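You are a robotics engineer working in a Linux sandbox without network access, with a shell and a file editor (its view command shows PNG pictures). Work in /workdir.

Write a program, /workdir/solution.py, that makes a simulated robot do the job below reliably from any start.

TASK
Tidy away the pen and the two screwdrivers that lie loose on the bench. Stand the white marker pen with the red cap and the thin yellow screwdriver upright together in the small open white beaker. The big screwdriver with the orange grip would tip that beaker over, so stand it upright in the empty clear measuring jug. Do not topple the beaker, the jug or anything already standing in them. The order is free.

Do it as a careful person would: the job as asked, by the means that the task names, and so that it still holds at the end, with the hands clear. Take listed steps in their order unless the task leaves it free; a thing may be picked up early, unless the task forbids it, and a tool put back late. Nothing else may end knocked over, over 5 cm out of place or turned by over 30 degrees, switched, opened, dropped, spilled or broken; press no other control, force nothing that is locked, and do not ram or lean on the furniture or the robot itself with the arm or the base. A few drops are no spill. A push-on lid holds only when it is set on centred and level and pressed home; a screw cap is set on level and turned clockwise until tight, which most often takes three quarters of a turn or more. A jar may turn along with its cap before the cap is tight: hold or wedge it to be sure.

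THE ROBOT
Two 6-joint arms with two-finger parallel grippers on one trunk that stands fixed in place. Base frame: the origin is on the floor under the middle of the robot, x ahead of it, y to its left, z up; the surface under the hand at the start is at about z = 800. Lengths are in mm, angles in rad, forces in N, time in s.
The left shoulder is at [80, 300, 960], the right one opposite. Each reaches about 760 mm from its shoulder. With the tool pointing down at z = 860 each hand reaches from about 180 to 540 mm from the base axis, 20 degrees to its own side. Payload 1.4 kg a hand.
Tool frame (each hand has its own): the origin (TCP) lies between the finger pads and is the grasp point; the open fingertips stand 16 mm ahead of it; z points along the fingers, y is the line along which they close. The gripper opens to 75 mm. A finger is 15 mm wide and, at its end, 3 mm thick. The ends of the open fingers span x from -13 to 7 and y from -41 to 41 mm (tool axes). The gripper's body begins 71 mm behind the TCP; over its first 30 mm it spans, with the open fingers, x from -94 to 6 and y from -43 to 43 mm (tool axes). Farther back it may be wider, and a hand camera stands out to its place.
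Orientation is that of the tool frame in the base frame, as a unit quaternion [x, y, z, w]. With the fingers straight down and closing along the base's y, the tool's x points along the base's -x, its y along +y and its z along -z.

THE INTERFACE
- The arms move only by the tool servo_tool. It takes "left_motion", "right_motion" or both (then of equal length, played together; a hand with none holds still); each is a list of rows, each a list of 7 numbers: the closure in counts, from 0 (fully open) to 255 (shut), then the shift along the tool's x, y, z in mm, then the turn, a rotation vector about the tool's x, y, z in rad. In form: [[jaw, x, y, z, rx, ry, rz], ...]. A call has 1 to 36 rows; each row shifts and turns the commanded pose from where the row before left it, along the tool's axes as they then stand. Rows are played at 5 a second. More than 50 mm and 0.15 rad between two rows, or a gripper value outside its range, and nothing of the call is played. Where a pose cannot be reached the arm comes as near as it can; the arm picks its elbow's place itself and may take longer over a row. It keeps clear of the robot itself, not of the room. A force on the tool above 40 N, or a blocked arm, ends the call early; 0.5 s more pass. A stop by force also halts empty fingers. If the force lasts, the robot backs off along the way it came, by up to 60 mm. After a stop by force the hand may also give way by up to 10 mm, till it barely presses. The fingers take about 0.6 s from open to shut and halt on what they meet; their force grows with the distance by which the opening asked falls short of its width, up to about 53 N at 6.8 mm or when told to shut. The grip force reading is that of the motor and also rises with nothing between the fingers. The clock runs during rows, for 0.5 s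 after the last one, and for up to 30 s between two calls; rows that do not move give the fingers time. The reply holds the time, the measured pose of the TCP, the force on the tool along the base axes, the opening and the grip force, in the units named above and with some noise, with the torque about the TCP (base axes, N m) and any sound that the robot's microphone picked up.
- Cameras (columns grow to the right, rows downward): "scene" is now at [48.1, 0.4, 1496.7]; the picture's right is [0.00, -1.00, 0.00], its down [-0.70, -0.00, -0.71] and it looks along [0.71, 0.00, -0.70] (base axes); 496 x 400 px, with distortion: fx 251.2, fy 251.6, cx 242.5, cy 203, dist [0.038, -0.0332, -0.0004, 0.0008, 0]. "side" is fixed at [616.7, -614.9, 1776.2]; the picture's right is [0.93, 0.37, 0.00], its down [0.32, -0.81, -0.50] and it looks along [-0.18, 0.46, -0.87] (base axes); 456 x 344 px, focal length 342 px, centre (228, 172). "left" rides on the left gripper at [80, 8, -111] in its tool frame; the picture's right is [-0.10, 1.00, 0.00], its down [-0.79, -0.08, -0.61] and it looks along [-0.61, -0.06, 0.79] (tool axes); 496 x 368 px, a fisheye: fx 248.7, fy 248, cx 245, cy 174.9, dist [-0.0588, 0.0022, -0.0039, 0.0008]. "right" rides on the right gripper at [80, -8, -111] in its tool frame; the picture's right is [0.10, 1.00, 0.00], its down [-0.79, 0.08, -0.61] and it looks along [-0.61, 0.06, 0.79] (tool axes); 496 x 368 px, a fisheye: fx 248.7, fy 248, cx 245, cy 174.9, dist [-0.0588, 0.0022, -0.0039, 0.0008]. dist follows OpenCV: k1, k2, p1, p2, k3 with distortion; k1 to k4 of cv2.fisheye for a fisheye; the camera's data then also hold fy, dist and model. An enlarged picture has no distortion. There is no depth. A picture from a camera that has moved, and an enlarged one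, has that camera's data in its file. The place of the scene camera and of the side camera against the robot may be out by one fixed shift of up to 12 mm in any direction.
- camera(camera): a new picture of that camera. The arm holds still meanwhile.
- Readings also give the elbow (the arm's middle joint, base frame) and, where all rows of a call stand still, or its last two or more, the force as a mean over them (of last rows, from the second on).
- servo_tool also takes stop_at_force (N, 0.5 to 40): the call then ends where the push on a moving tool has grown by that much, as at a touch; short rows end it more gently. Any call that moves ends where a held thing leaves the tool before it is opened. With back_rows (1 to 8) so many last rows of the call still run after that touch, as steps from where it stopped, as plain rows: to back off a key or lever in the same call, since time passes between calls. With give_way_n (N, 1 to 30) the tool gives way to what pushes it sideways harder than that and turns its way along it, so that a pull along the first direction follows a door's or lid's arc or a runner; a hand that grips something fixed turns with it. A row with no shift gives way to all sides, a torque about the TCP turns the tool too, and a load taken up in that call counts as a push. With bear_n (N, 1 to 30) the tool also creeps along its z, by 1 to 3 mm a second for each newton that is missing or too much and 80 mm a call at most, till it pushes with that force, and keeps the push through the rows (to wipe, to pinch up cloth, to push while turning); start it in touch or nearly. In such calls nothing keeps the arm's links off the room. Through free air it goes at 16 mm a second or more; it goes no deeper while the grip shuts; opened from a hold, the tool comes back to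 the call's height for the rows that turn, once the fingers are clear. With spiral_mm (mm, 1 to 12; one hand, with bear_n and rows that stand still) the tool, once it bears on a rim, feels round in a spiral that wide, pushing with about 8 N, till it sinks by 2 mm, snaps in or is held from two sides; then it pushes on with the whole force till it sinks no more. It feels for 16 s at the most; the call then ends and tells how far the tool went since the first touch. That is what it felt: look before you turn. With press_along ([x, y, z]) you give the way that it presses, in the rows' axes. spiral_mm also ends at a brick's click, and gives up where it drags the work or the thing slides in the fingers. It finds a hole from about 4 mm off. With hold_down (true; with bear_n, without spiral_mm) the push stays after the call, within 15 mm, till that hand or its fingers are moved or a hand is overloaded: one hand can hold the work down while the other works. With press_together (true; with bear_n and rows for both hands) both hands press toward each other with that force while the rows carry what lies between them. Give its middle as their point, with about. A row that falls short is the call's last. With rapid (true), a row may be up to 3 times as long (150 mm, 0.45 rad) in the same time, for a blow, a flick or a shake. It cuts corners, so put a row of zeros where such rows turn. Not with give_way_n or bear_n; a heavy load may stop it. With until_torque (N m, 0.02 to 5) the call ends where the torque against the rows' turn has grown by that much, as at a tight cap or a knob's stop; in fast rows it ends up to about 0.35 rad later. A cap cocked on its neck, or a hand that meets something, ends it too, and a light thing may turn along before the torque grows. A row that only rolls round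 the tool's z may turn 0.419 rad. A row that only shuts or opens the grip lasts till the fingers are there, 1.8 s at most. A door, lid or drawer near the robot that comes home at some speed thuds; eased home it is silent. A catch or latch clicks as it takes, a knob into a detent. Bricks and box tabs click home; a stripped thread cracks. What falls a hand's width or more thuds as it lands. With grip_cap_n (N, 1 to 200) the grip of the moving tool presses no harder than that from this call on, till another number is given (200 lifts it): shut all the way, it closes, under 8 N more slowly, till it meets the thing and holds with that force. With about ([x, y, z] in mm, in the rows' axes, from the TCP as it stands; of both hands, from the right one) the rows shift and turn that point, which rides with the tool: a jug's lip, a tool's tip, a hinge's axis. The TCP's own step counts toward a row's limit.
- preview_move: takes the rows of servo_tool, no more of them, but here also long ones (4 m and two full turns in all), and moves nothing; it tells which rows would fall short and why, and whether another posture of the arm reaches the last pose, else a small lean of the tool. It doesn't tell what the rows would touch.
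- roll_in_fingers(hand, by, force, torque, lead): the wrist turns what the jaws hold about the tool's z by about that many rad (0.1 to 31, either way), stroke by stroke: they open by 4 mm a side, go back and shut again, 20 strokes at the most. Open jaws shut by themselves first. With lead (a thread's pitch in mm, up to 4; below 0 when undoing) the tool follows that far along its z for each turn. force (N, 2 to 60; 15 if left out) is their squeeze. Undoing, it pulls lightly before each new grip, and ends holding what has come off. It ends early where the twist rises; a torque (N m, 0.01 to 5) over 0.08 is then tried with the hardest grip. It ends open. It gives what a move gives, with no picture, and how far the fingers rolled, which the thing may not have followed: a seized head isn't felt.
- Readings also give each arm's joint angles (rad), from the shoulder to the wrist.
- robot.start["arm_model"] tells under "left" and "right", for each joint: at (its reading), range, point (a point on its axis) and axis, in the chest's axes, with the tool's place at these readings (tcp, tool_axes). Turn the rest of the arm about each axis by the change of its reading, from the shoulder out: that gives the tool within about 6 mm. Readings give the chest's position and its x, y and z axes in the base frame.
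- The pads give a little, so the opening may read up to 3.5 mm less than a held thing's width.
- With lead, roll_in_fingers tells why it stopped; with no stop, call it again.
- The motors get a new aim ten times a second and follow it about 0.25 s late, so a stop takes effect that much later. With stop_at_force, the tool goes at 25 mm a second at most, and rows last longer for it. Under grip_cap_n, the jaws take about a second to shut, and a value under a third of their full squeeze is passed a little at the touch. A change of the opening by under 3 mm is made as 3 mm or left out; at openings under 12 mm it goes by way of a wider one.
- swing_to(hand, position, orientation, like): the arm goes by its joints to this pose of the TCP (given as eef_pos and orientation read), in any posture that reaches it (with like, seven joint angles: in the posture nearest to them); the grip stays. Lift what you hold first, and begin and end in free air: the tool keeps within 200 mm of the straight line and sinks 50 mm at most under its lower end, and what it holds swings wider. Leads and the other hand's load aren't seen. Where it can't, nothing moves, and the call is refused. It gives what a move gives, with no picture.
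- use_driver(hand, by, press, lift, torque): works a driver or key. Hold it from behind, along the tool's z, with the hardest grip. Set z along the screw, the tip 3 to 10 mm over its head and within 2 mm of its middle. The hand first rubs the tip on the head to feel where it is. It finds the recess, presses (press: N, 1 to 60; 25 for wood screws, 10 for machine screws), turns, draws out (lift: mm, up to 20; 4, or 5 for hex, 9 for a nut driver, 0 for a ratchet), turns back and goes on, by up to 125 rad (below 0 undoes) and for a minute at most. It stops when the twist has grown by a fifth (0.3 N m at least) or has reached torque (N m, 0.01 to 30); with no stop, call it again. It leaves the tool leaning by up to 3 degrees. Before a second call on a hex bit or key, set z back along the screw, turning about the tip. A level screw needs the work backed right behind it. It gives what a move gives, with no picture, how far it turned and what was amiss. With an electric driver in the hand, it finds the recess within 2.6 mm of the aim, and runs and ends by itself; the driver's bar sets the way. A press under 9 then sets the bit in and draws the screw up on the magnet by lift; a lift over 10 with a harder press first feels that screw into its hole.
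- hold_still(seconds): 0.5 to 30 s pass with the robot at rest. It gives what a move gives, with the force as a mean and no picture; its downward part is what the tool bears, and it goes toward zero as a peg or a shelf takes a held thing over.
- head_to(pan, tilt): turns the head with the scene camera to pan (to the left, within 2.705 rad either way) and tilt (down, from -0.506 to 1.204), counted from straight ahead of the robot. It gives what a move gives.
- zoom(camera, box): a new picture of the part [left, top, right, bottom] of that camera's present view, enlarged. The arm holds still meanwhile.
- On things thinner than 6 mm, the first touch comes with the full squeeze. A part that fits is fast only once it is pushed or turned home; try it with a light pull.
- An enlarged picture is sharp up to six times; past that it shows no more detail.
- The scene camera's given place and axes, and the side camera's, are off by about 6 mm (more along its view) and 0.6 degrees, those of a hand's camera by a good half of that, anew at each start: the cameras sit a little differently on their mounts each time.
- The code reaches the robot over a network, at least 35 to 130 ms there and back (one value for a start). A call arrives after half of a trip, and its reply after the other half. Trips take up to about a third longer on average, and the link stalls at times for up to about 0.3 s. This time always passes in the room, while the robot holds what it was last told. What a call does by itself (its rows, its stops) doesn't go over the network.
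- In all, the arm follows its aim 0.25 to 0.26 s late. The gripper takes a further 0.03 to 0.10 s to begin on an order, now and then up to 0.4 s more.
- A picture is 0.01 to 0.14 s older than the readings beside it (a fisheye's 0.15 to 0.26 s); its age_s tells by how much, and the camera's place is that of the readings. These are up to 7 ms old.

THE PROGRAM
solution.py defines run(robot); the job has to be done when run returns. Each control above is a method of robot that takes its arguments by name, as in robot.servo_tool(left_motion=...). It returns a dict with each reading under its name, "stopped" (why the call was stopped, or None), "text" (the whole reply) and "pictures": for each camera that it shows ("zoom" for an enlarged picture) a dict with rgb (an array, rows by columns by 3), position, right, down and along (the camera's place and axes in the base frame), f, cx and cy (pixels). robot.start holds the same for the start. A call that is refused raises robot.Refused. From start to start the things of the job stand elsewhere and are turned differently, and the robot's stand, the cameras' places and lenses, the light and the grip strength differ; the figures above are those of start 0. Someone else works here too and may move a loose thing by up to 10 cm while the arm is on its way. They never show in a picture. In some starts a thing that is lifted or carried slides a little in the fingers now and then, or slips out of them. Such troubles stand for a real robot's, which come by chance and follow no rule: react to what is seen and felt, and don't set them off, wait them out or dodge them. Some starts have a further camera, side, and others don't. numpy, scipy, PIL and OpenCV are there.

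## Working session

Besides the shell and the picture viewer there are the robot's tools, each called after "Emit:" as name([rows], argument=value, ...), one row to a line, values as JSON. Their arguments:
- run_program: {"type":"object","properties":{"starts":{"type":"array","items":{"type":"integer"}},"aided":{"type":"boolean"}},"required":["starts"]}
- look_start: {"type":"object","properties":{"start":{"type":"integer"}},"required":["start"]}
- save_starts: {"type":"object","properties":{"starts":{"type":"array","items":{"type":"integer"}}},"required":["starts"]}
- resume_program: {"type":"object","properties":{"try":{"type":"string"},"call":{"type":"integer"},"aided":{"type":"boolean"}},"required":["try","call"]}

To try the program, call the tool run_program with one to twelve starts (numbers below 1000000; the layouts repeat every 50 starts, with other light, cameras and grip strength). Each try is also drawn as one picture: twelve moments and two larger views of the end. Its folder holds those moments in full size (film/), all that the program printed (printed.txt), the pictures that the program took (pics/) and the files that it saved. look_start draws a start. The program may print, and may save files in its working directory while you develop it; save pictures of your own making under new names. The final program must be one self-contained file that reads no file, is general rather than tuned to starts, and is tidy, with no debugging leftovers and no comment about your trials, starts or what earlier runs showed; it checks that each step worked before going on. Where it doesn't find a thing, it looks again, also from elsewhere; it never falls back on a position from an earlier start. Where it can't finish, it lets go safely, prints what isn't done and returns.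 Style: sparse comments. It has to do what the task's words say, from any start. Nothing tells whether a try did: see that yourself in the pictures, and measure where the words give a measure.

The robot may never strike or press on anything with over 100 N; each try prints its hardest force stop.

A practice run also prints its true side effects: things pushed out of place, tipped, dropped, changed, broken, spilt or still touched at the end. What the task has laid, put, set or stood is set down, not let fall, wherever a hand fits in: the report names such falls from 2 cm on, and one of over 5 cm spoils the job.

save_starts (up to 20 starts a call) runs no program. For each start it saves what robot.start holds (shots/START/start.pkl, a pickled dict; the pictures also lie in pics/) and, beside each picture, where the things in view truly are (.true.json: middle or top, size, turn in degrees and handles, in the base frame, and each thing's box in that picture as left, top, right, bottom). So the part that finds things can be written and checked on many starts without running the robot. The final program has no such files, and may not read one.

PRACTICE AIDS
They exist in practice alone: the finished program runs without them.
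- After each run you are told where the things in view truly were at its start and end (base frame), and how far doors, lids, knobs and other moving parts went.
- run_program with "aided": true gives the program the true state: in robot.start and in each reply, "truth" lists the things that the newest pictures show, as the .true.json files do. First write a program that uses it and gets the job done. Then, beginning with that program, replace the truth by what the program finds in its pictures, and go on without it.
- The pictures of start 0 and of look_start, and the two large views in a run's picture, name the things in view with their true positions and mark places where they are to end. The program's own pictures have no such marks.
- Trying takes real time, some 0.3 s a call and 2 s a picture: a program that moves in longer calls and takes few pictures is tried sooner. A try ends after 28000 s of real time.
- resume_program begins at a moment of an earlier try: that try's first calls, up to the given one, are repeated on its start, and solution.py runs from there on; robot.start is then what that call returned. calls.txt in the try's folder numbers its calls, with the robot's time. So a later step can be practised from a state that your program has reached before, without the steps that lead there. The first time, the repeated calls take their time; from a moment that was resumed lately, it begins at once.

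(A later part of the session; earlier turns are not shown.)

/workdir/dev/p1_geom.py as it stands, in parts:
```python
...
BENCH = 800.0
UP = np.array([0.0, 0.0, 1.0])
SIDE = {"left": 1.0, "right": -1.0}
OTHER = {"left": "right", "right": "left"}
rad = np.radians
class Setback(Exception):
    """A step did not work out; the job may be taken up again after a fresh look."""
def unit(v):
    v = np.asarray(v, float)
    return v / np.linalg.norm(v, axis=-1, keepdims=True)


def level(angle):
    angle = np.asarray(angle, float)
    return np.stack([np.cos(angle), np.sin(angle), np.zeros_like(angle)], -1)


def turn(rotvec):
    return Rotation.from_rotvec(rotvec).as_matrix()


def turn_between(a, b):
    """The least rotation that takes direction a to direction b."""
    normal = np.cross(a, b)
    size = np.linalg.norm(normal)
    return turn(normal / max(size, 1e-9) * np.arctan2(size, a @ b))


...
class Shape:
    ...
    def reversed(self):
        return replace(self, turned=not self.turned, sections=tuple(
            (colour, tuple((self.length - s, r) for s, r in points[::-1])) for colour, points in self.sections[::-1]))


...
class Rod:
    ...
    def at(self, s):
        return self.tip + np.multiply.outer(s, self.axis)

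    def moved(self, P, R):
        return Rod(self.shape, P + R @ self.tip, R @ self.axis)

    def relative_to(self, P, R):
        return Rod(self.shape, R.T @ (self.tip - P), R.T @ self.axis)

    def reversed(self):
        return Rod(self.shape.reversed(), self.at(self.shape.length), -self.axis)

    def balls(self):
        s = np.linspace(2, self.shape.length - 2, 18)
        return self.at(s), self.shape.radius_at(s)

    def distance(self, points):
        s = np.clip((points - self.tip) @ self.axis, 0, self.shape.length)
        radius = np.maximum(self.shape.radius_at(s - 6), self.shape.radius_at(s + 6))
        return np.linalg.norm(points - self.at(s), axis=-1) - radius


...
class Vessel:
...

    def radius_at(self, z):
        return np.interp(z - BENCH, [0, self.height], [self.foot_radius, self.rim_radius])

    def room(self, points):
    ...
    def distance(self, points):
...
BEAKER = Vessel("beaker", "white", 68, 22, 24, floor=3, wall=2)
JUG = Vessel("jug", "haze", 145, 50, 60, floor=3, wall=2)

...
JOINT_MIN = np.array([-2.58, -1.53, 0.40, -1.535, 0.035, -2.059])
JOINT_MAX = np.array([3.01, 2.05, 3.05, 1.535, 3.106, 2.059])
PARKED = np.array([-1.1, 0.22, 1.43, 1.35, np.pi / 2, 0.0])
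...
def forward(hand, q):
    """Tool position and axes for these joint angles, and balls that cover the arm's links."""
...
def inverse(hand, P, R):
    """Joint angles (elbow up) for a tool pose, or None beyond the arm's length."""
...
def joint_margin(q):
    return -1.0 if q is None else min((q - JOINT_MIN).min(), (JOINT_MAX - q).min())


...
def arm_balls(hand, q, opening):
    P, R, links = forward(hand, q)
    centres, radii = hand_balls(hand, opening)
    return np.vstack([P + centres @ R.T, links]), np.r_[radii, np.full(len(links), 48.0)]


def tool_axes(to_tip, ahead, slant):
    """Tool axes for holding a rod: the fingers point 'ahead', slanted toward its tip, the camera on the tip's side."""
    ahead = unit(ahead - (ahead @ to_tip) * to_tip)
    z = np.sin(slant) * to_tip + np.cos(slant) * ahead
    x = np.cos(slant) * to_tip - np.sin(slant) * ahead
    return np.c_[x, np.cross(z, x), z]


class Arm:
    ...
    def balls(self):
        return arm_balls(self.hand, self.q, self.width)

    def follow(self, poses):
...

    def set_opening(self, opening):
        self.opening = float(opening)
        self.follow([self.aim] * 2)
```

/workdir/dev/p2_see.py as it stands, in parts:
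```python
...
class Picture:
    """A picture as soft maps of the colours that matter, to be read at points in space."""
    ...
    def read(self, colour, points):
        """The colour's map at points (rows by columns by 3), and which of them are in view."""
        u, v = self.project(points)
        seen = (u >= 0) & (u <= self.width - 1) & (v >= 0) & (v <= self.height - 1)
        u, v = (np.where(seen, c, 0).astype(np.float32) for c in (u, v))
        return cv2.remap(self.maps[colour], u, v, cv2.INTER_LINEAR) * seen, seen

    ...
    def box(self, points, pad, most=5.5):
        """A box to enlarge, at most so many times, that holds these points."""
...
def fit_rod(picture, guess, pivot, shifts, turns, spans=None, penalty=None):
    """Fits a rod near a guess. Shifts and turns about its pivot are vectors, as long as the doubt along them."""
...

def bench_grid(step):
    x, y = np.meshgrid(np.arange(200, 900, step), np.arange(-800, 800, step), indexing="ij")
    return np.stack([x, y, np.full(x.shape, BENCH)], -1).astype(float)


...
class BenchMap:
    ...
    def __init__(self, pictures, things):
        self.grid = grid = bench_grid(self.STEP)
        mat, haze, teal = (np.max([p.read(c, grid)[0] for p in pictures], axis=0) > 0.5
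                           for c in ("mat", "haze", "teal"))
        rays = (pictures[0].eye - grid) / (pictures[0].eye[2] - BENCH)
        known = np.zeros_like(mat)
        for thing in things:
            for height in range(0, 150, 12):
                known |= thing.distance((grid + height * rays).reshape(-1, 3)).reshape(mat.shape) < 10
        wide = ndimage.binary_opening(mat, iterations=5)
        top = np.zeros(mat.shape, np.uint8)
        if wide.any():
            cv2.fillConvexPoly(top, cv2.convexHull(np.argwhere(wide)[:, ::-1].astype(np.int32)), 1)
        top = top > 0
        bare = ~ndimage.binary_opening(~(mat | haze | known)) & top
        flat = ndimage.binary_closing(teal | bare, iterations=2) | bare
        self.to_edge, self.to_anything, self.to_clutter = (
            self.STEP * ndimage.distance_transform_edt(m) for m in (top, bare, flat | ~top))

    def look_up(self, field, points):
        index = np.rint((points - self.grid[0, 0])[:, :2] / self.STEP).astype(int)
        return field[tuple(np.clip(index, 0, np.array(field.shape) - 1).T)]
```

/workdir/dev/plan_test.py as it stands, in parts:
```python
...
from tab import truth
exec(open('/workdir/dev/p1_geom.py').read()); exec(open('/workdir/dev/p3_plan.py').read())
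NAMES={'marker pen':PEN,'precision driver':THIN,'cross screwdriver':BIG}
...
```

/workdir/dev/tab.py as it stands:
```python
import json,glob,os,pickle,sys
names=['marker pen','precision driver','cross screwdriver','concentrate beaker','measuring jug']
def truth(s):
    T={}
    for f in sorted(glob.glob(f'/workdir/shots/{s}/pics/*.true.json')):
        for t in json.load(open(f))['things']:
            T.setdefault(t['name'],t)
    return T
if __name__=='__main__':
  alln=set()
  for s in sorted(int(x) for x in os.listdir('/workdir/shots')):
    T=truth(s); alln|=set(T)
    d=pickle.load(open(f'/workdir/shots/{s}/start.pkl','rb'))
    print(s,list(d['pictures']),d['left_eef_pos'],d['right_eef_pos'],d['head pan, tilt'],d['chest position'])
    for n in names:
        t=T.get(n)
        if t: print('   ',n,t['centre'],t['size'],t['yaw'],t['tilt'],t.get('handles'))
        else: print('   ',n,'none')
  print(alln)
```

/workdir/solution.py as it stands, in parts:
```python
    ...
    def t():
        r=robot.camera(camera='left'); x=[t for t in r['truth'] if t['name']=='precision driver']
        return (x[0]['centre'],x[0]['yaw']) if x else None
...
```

View /workdir/dev/m1.png

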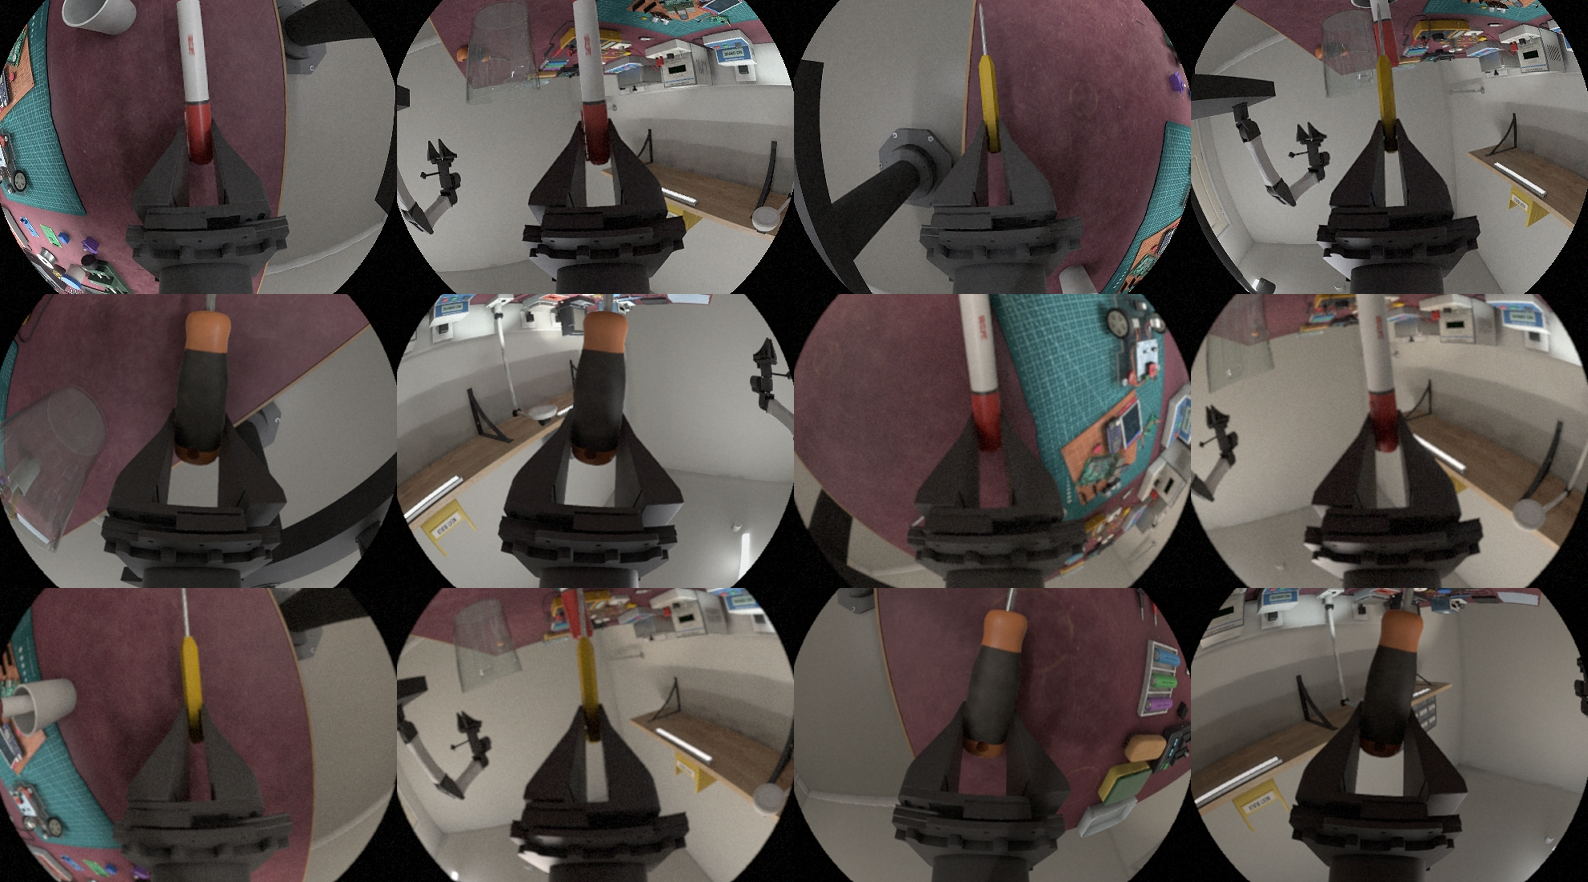

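View /workdir/dev/m2.png

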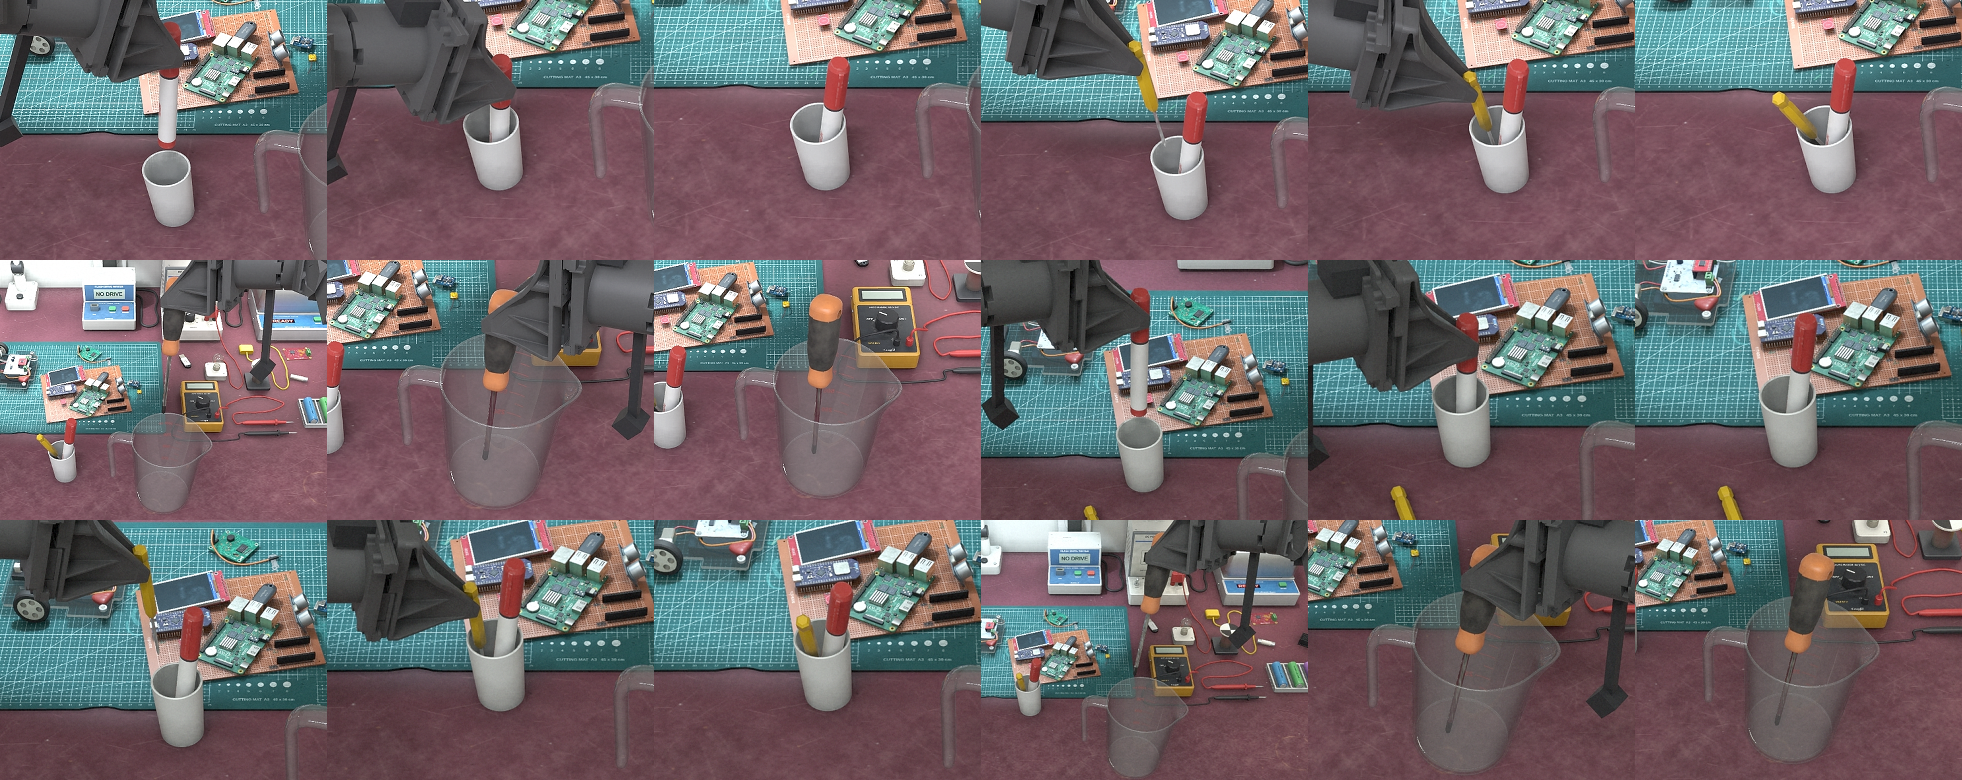

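```bash
cd /workdir/dev; python - <<'EOF'
import re
s=open('p1_geom.py').read()
s=s.replace('JUG = Vessel("jug", "haze", 145, 50, 60, floor=3, wall=2)','JUG = Vessel("jug", "haze", 145, 49, 60, floor=3, wall=9)')
s=s.replace('''    def moved(self, P, R):
        return Rod(self.shape, P + R @ self.tip, R @ self.axis)
''','''    def moved(self, P, R=np.eye(3)):
        return Rod(self.shape, P + R @ self.tip, R @ self.axis)
''')
s=s.replace('''    def radius_at(self, z):
        return np.interp(z - BENCH, [0, self.height], [self.foot_radius, self.rim_radius])
''','''    def moved(self, by):
        return replace(self, foot=self.foot + by)

    def radius_at(self, z):
        return np.interp(z - BENCH, [0, self.height], [self.foot_radius, self.rim_radius])

    def corners(self):
        ring = self.rim_radius * level(np.arange(8) * np.pi / 4)
        return np.vstack([self.foot + ring, self.rim + ring])

    def holds(self, rod):
        return rod.axis[2] > 0.7 and self.distance(rod.tip[None])[0] < 0
''')
s=s.replace('''    def set_opening(self, opening):
        self.opening = float(opening)
        self.follow([self.aim] * 2)''','''    def descend(self, P, way=UP, stride=14):
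        """Goes down the line through P until the arm stalls, or a little past P. Returns the height over P."""
        sunk, free = [], True
        for _ in range(45):
            height = self.P[2] - P[2]
            if height < -6 or (len(sunk) > 2 and sunk[-1] + sunk[-2] < 2.2):
                break
            step = np.clip(height - 7, 4, stride) if free else 4
            aside = P + height * way / way[2] - self.P
            self.shift(0.7 * free * aside - step * way / way[2], 12)
            sunk.append(height + P[2] - self.P[2])
            free = sunk[-1] > 0.5 * step
        return self.P[2] - P[2]

    def rest(self):
        self.follow([self.aim])

    def set_opening(self, opening):
        self.opening = float(opening)
        self.follow([self.aim] * 4)

    @property
    def loaded(self):
        return self.opening == 0 and self.width > 4''')
open('p1_geom.py','w').write(s.rstrip('\n')+'\n')

s=open('p2_see.py').read()
s=s.replace('''def bench_grid(step):''','''def fit_standing(picture, guess, vessel):
    shape = guess.shape
    s = np.array([2.0, vessel.height - vessel.floor - 2])

    def through_wall(tips, axes):
        room = vessel.room((tips[:, None] + s[:, None] * axes[:, None]).reshape(-1, 3)).reshape(-1, 2)
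        return 0.02 * np.maximum(shape.radius_at(s) - room - vessel.wall, 0).sum(1)

    seen_from = 0 if vessel.colour == "haze" else vessel.height
    return fit_rod(picture, guess, 0, 0.2 * vessel.foot_radius * LEVEL, rad(11) * LEVEL,
                   [(seen_from, shape.length)], through_wall)


def bench_grid(step):''')
s=s.replace('''    def look_up(self, field, points):
        index = np.rint((points - self.grid[0, 0])[:, :2] / self.STEP).astype(int)
        return field[tuple(np.clip(index, 0, np.array(field.shape) - 1).T)]''','''    def look_up(self, field, points):
        index = np.rint((points - self.origin)[:, :2] / self.STEP).astype(int)
        return field[tuple(np.clip(index, 0, np.array(field.shape) - 1).T)]''')
s=s.replace('''        self.grid = grid = bench_grid(self.STEP)
''','''        grid = bench_grid(self.STEP)
        self.origin = grid[0, 0]
''')
s+='''

class View:
    """A camera that stays put: its whole picture, and fresh enlargements of it."""

    def __init__(self, robot, camera, shift=0.0):
        self.robot, self.camera, self.shift = robot, camera, shift
        self.data = robot.camera(camera=camera)["pictures"][camera]

    @property
    def whole(self):
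        return Picture(self.data, self.shift)

    def enlarged(self, box):
        return Picture(self.robot.zoom(camera=self.camera, box=box)["pictures"]["zoom"], self.shift)

    def close_up(self, points, pad=12):
        return self.enlarged(self.whole.box(points, pad))

    def tiles(self):
        if self.camera != "scene":
            return [self.whole]
        size = np.tile(self.data["rgb"].shape[1::-1], 2)
        return [self.enlarged([int(c) for c in size * (left, 0.24, left + 0.435, 0.675)]) for left in (0.1, 0.465)]
'''
open('p2_see.py','w').write(s)
s=open('p1_geom.py').read()
s=s.replace('SIDE = {"left"','LEVEL = np.eye(3)[:2]\nSIDE = {"left"')
open('p1_geom.py','w').write(s)
EOF
cat > p3_plan.py <<'EOF'


# ---------------------------------------------------------------- planning

HOVER = 14  # of a rod's tip over the rim
APPROACH = 50  # of the hand over a lying rod


@dataclass
class Grasp:
    hand: str
    rod: Rod
    P: np.ndarray  # with the fingertips on the bench
    R: np.ndarray
    slant: float
    cost: float
    later_cost: float = 0.0  # of standing the rod up from this grasp
    lay_at: tuple = None  # tool pose for laying the rod down again, where it can't be stood up from this grasp

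    @property
    def held(self):
        return self.rod.relative_to(self.P, self.R)

    def following(self, rod):
        """The same grasp on the rod where it has now been seen."""
        spin = turn_between(self.rod.axis, rod.axis)
        return replace(self, rod=rod, P=rod.tip + spin @ (self.P - self.rod.tip), R=spin @ self.R)


@dataclass
class Placing:
    rod: Rod  # as it stands when it is let go, counted from the vessel's foot
    R: np.ndarray
    depth: float  # how far it goes along its axis from above the rim
    cost: float

    def pose(self, vessel, held, raised=0.0):
        R = turn_between(self.R @ held.axis, self.rod.axis) @ self.R
        return vessel.foot + self.rod.at(raised) - R @ held.tip, R


def shortfall(value, wanted):
    return max(0.0, 1 - value / wanted) ** 2


def grasp_opening(shape):
    return 2 * shape.radius + 30


def release_opening(shape):
    return 2 * shape.radius + 10


def grasp_pose(rod, s, slant, roll):
    """Tool pose for taking a lying rod at s from its tip, with the fingertips on the bench."""
    to_tip = -unit(rod.axis * (1, 1, 0))
    R = tool_axes(to_tip, turn(roll * to_tip) @ -UP, slant)
    tips = np.array([(x, y * (rod.shape.radius + 2), 16) for x in (-6, 6) for y in (-1, 1)])
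    height = BENCH - (tips @ R[2]).min()
    centre = rod.at(s)
    return centre + R[:, 2] * (height - centre[2]) / R[2, 2], R


def hidden_share(eye, points, centres, radii):
    """The share of these points that the balls hide from an eye."""
    rays = unit(points - eye)
    along = (centres - eye) @ rays.T
    off = np.sqrt(np.maximum(((centres - eye) ** 2).sum(1)[:, None] - along ** 2, 0))
    before = (along > 0) & (along < np.linalg.norm(points - eye, axis=1))
    return np.mean((before & (off < radii[:, None] + 6)).any(0))


class World:
    """What is known to be where, and the plans that follow from it."""

    def __init__(self, arms):
        self.arms = arms
        self.rods = {}
        self.vessels = {}
        self.bench = None
        self.eye = None

    def shift(self, by):
        self.rods = {name: rod.moved(by) for name, rod in self.rods.items()}
        self.vessels = {name: vessel.moved(by) for name, vessel in self.vessels.items()}
        self.bench.origin = self.bench.origin + by

    def standing_in(self, vessel):
        return [rod for rod in self.rods.values() if vessel.holds(rod)]

    def gap(self, hand, centres, radii, skip=()):
        """Least distance of these balls from the known things and from the other arm."""
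        things = [t for name, t in {**self.rods, **self.vessels}.items() if name not in skip]
        other, other_radii = self.arms[OTHER[hand]].balls()
        wide = other_radii > 8
        apart = np.linalg.norm(centres[:, None] - other[wide], axis=2) - other_radii[wide] - 15
        return (np.min([apart.min(1)] + [t.distance(centres) for t in things], axis=0) - radii).min()

    def over_clutter(self, centres, radii):
        """How far these balls may reach into the unknown things that stand on the bench."""
        if self.bench is None:
            return 0.0
        near = self.bench.look_up(self.bench.to_clutter, centres) < radii + 8
        return np.max(BENCH + 55 - (centres[:, 2] - radii)[near], initial=0.0)

    def stance_cost(self, hand, P, R, opening, skip):
        """Cost of having the hand at a lying rod, and of the way down to it; inf where it can't be."""
        low, high = inverse(hand, P - 6 * UP, R), inverse(hand, P + APPROACH * UP, R)
        margin = min(joint_margin(low), joint_margin(high))
        if margin < 0.07:
            return np.inf
        centres, radii = arm_balls(hand, low, opening)
        gap = min(self.gap(hand, centres + lift * UP, radii, skip) for lift in (6, 30, APPROACH))
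        body = np.linalg.norm(centres - P, axis=1) > 70
        floor = (centres[body, 2] + 6 - radii[body]).min() - BENCH
        if gap < 2 or floor < 6:
            return np.inf
        return (2 * shortfall(margin, 0.25) + 5 * shortfall(gap, 20) + 2 * shortfall(floor, 22)
                + self.over_clutter(centres[body] + 6 * UP, radii[body]) / 15
                + self.over_clutter(centres[~body] + 6 * UP, radii[~body]) / 40)

    def grasps(self, rod, s, slants, rolls=(0, 6, -6, 12, -12, 18, -18, 25, -25)):
        found = []
        for hand in SIDE:
            for slant in rad(slants):
                for roll in rolls:
                    P, R = grasp_pose(rod, s, slant, rad(roll))
                    cost = self.stance_cost(hand, P, R, grasp_opening(rod.shape), (rod.shape.name,))
                    cost += (roll / (6 + 1.2 * rod.shape.radius)) ** 2
                    if cost < np.inf:
                        found.append(Grasp(hand, rod, P, R, slant, cost))
        return sorted(found, key=lambda g: g.cost)

    def stands(self, shape):
        """Ways for a rod to stand in its vessel, leaning just short of the rim, with their costs."""
        vessel = self.vessels[shape.goes_in]
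        inner = vessel.rim_radius - vessel.wall
        rise = vessel.height - vessel.floor
        reach = inner - shape.radius_at(rise) - 4 - 0.05 * inner
        company = [rod for rod in self.standing_in(vessel) if rod.shape.name != shape.name]
        spots = [np.zeros(3)]
        if company:
            spots += [r * level(a) for r in (7, 12) for a in rad(np.arange(0, 360, 30))]
        found = []
        for way in level(rad(np.arange(0, 360, 30))):
            options = []
            for spot in spots:
                axis = unit(reach * way + rise * UP - spot)
                rod = Rod(shape, vessel.foot + vessel.floor * UP + spot, axis)
                centres, radii = rod.balls()
                free = min([(r.distance(centres) - radii).min() for r in company], default=20.0)
                lean = np.degrees(np.arccos(axis[2]))
                if free > 1:
                    options.append((4 * shortfall(free, 10) + 0.5 * bool(company) * ((lean - 11) / 8) ** 2, rod))
            if options:
                found.append(min(options, key=lambda o: o[0]))
        return found

    def placing(self, hand, held):
        """The best way to stand a held rod (given in the tool frame) in its vessel, or None."""
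        shape = held.shape
        vessel = self.vessels[shape.goes_in]
        own = tool_axes(-held.axis, UP, 0)
        best = None
        for stand_cost, rod in self.stands(shape):
            depth = (vessel.height - vessel.floor + HOVER) / rod.axis[2]
            for heading in rad(np.arange(-120, 121, 12)):
                R = tool_axes(-rod.axis, level(heading), 0) @ own.T
                P = rod.tip - R @ held.tip
                low, high = inverse(hand, P, R), inverse(hand, P + (depth + 15) * rod.axis, R)
                margin = min(joint_margin(low), joint_margin(high))
                if margin < 0.1:
                    continue
                cost = stand_cost + 2 * shortfall(margin, 0.4) + 0.3 * (1 - unit(rod.axis[:2]) @ level(heading)[:2])
                if best and cost > best.cost:
                    continue
                centres, radii = arm_balls(hand, low, release_opening(shape))
                gap = min(self.gap(hand, centres + by, radii, (shape.name,))
                          for by in (0, depth / 2 * rod.axis, -25 * R[:, 2]))
                floor = (centres[:, 2] - radii).min() - BENCH
                if gap < 2 or floor < 8:
                    continue
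                watched = np.vstack([rod.at(depth + np.linspace(0, shape.grip - 30, 8)), vessel.corners()[8:]])
                cost += (5 * shortfall(gap, 18) + 2 * shortfall(floor, 35) + self.over_clutter(centres, radii) / 15
                         + 6 * hidden_share(self.eye, watched, centres + depth * rod.axis, radii))
                if not best or cost < best.cost:
                    best = Placing(rod.moved(-vessel.foot), R, depth, cost)
        return best

    def direct_grasp(self, rod):
        """The best grasp from which the rod can be stood in its vessel, or None."""
        best, least = None, np.inf
        for way in [rod, rod.reversed()] if rod.shape.either_end else [rod]:
            tried = set()
            for grasp in self.grasps(way, way.shape.grip, (5, 12, 19, 26)):
                if (grasp.hand, grasp.slant) in tried or grasp.cost > least:
                    continue
                tried.add((grasp.hand, grasp.slant))
                placing = self.placing(grasp.hand, grasp.held)
                if placing and grasp.cost + placing.cost + 0.5 * way.shape.turned < least:
                    best = replace(grasp, later_cost=placing.cost)
                    least = grasp.cost + placing.cost + 0.5 * way.shape.turned
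        return best

    def turning_grasp(self, rod):
        """A grasp that lays the rod down again where it can be taken for standing it up, or None."""
        shape = rod.shape
        s = shape.grip - 0.13 * shape.length
        slants = (-20, -10, 0, 10, 20, 30)
        grasps = [replace(g, cost=g.cost + 2 * g.slant ** 2)
                  for g in self.grasps(rod, s, slants) + self.grasps(rod.reversed(), shape.length - s, slants)]
        grasps = sorted(grasps, key=lambda g: g.cost)[:14]
        pivot = rod.at(s)
        places = []
        for shift in [np.array([x, y, 0.0]) for x in range(-160, 161, 40) for y in range(-200, 201, 40)]:
            for yaw in rad(np.arange(-180, 180, 20)):
                spin = turn(yaw * UP)
                offset = pivot + shift - spin @ pivot
                laid = rod.moved(offset, spin)
                centres, radii = laid.balls()
                room = np.min(self.bench.look_up(self.bench.to_anything, centres) - radii)
                if room < 20:
                    continue
                P, R = grasp_pose(laid, shape.grip, rad(12), 0)
                margin, hand = max((joint_margin(inverse(h, P, R)), h) for h in SIDE)
                if margin > 0.12 and (room := min(room, self.gap(hand, centres, radii, (shape.name,)))) > 20:
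                    cost = 6 * shortfall(room, 75) + 2 * shortfall(margin, 0.35) + np.linalg.norm(shift) / 250
                    places.append((cost + 0.05 * abs(yaw), offset, spin))
        best, least, checks = None, np.inf, 0
        for cost, offset, spin in sorted(places, key=lambda p: p[0]):
            if cost > least or checks > (8 if best else 30):
                break
            options = [replace(g, lay_at=(offset + spin @ g.P, spin @ g.R)) for g in grasps]
            costs = [g.cost + self.stance_cost(g.hand, *g.lay_at, grasp_opening(shape), (shape.name,)) for g in options]
            if cost + min(costs, default=np.inf) >= least:
                continue
            checks += 1
            after = self.direct_grasp(rod.moved(offset, spin))
            if after and cost + min(costs) + after.cost < least:
                least = cost + min(costs) + after.cost
                best = replace(options[np.argmin(costs)], later_cost=least)
        return best

    def route(self, hand, start, goal, opening, held=None):
        """Joint-space waypoints from start to goal that keep the arm and its load clear."""
        skip = (held.shape.name,) if held else ()

        def gap_at(q):
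            centres, radii = arm_balls(hand, q, opening)
            if held:
                more, more_radii = held.moved(*forward(hand, q)[:2]).balls()
                centres, radii = np.vstack([centres, more]), np.r_[radii, more_radii]
            return min(self.gap(hand, centres, radii, skip), (centres[:, 2] - radii).min() - BENCH - 10,
                       30 - self.over_clutter(centres, radii) / 2)

        def passable(a, b):
            steps = int(np.abs(b - a).max() / 0.04) + 2
            wanted = np.minimum(np.minimum(gap_at(a) - 3 + 2 * np.arange(steps),
                                           gap_at(b) - 3 + 2 * np.arange(steps)[::-1]), 22)
            return all(gap_at(a + t * (b - a)) >= w for t, w in zip(np.linspace(0, 1, steps), wanted))

        def raised(q, by):
            return np.clip(q + by * np.array([0, -0.6, -0.4, 0.3, 0, 0]), JOINT_MIN + 0.08, JOINT_MAX - 0.08)

        if passable(start, goal):
            return [goal]
        for by in (0.12, 0.25, 0.4, 0.6, 0.85):
            a, b = raised(start, by), raised(goal, by)
            for via in ([(a + b) / 2], [a], [b], [a, b], [a, np.r_[a[0], b[1:]], b], [a, np.r_[b[0], a[1:]], b]):
                stops = [start, *via, goal]
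                if (all(gap_at(q) >= min(gap_at(start), gap_at(goal), 22) for q in via)
                        and all(passable(p, q) for p, q in zip(stops, stops[1:]))):
                    return stops[1:]
        raise Setback(f"no clear way for the {hand} arm")
EOF
python - <<'EOF'
exec(open('/workdir/dev/base.py').read())
print(forward('left',PARKED)[0])
for q in ([-0.5,0.35,1.1,1.5,np.pi/2,0],[0.3,0.35,1.1,1.5,np.pi/2,0],[0.3,0.3,1.15,1.2,np.pi/2,0],[0.6,0.4,1.0,1.3,np.pi/2,0]):
    P,R,_=forward('left',np.array(q)); cam=P+R@[80,8,-111]; al=R@[-0.61,-0.06,0.79]; print(P,R[:,2].round(2),cam,cam+al*(800-cam[2])/al[2])
EOF
```

```text
[ 203.8  582.5 1014.1]
[ 366.4  467.4 1052.9] [ 0.2  0.1 -1. ] [ 275.1  426.6 1146.7] [635.9 587.8 800. ]
[ 393.5  196.8 1052.9] [ 0.2 -0.1 -1. ] [ 300.7  233.9 1146.7] [667.7  87.4 800. ]
[ 450.4  179.2 1068.8] [ 0.5 -0.1 -0.9] [ 335.3  223.2 1128.9] [1021.5  -39.6  800. ]
[ 404.1   64.6 1068. ] [ 0.3 -0.2 -0.9] [ 309.8  138.8 1134.2] [ 825.5 -267.6  800. ]
```

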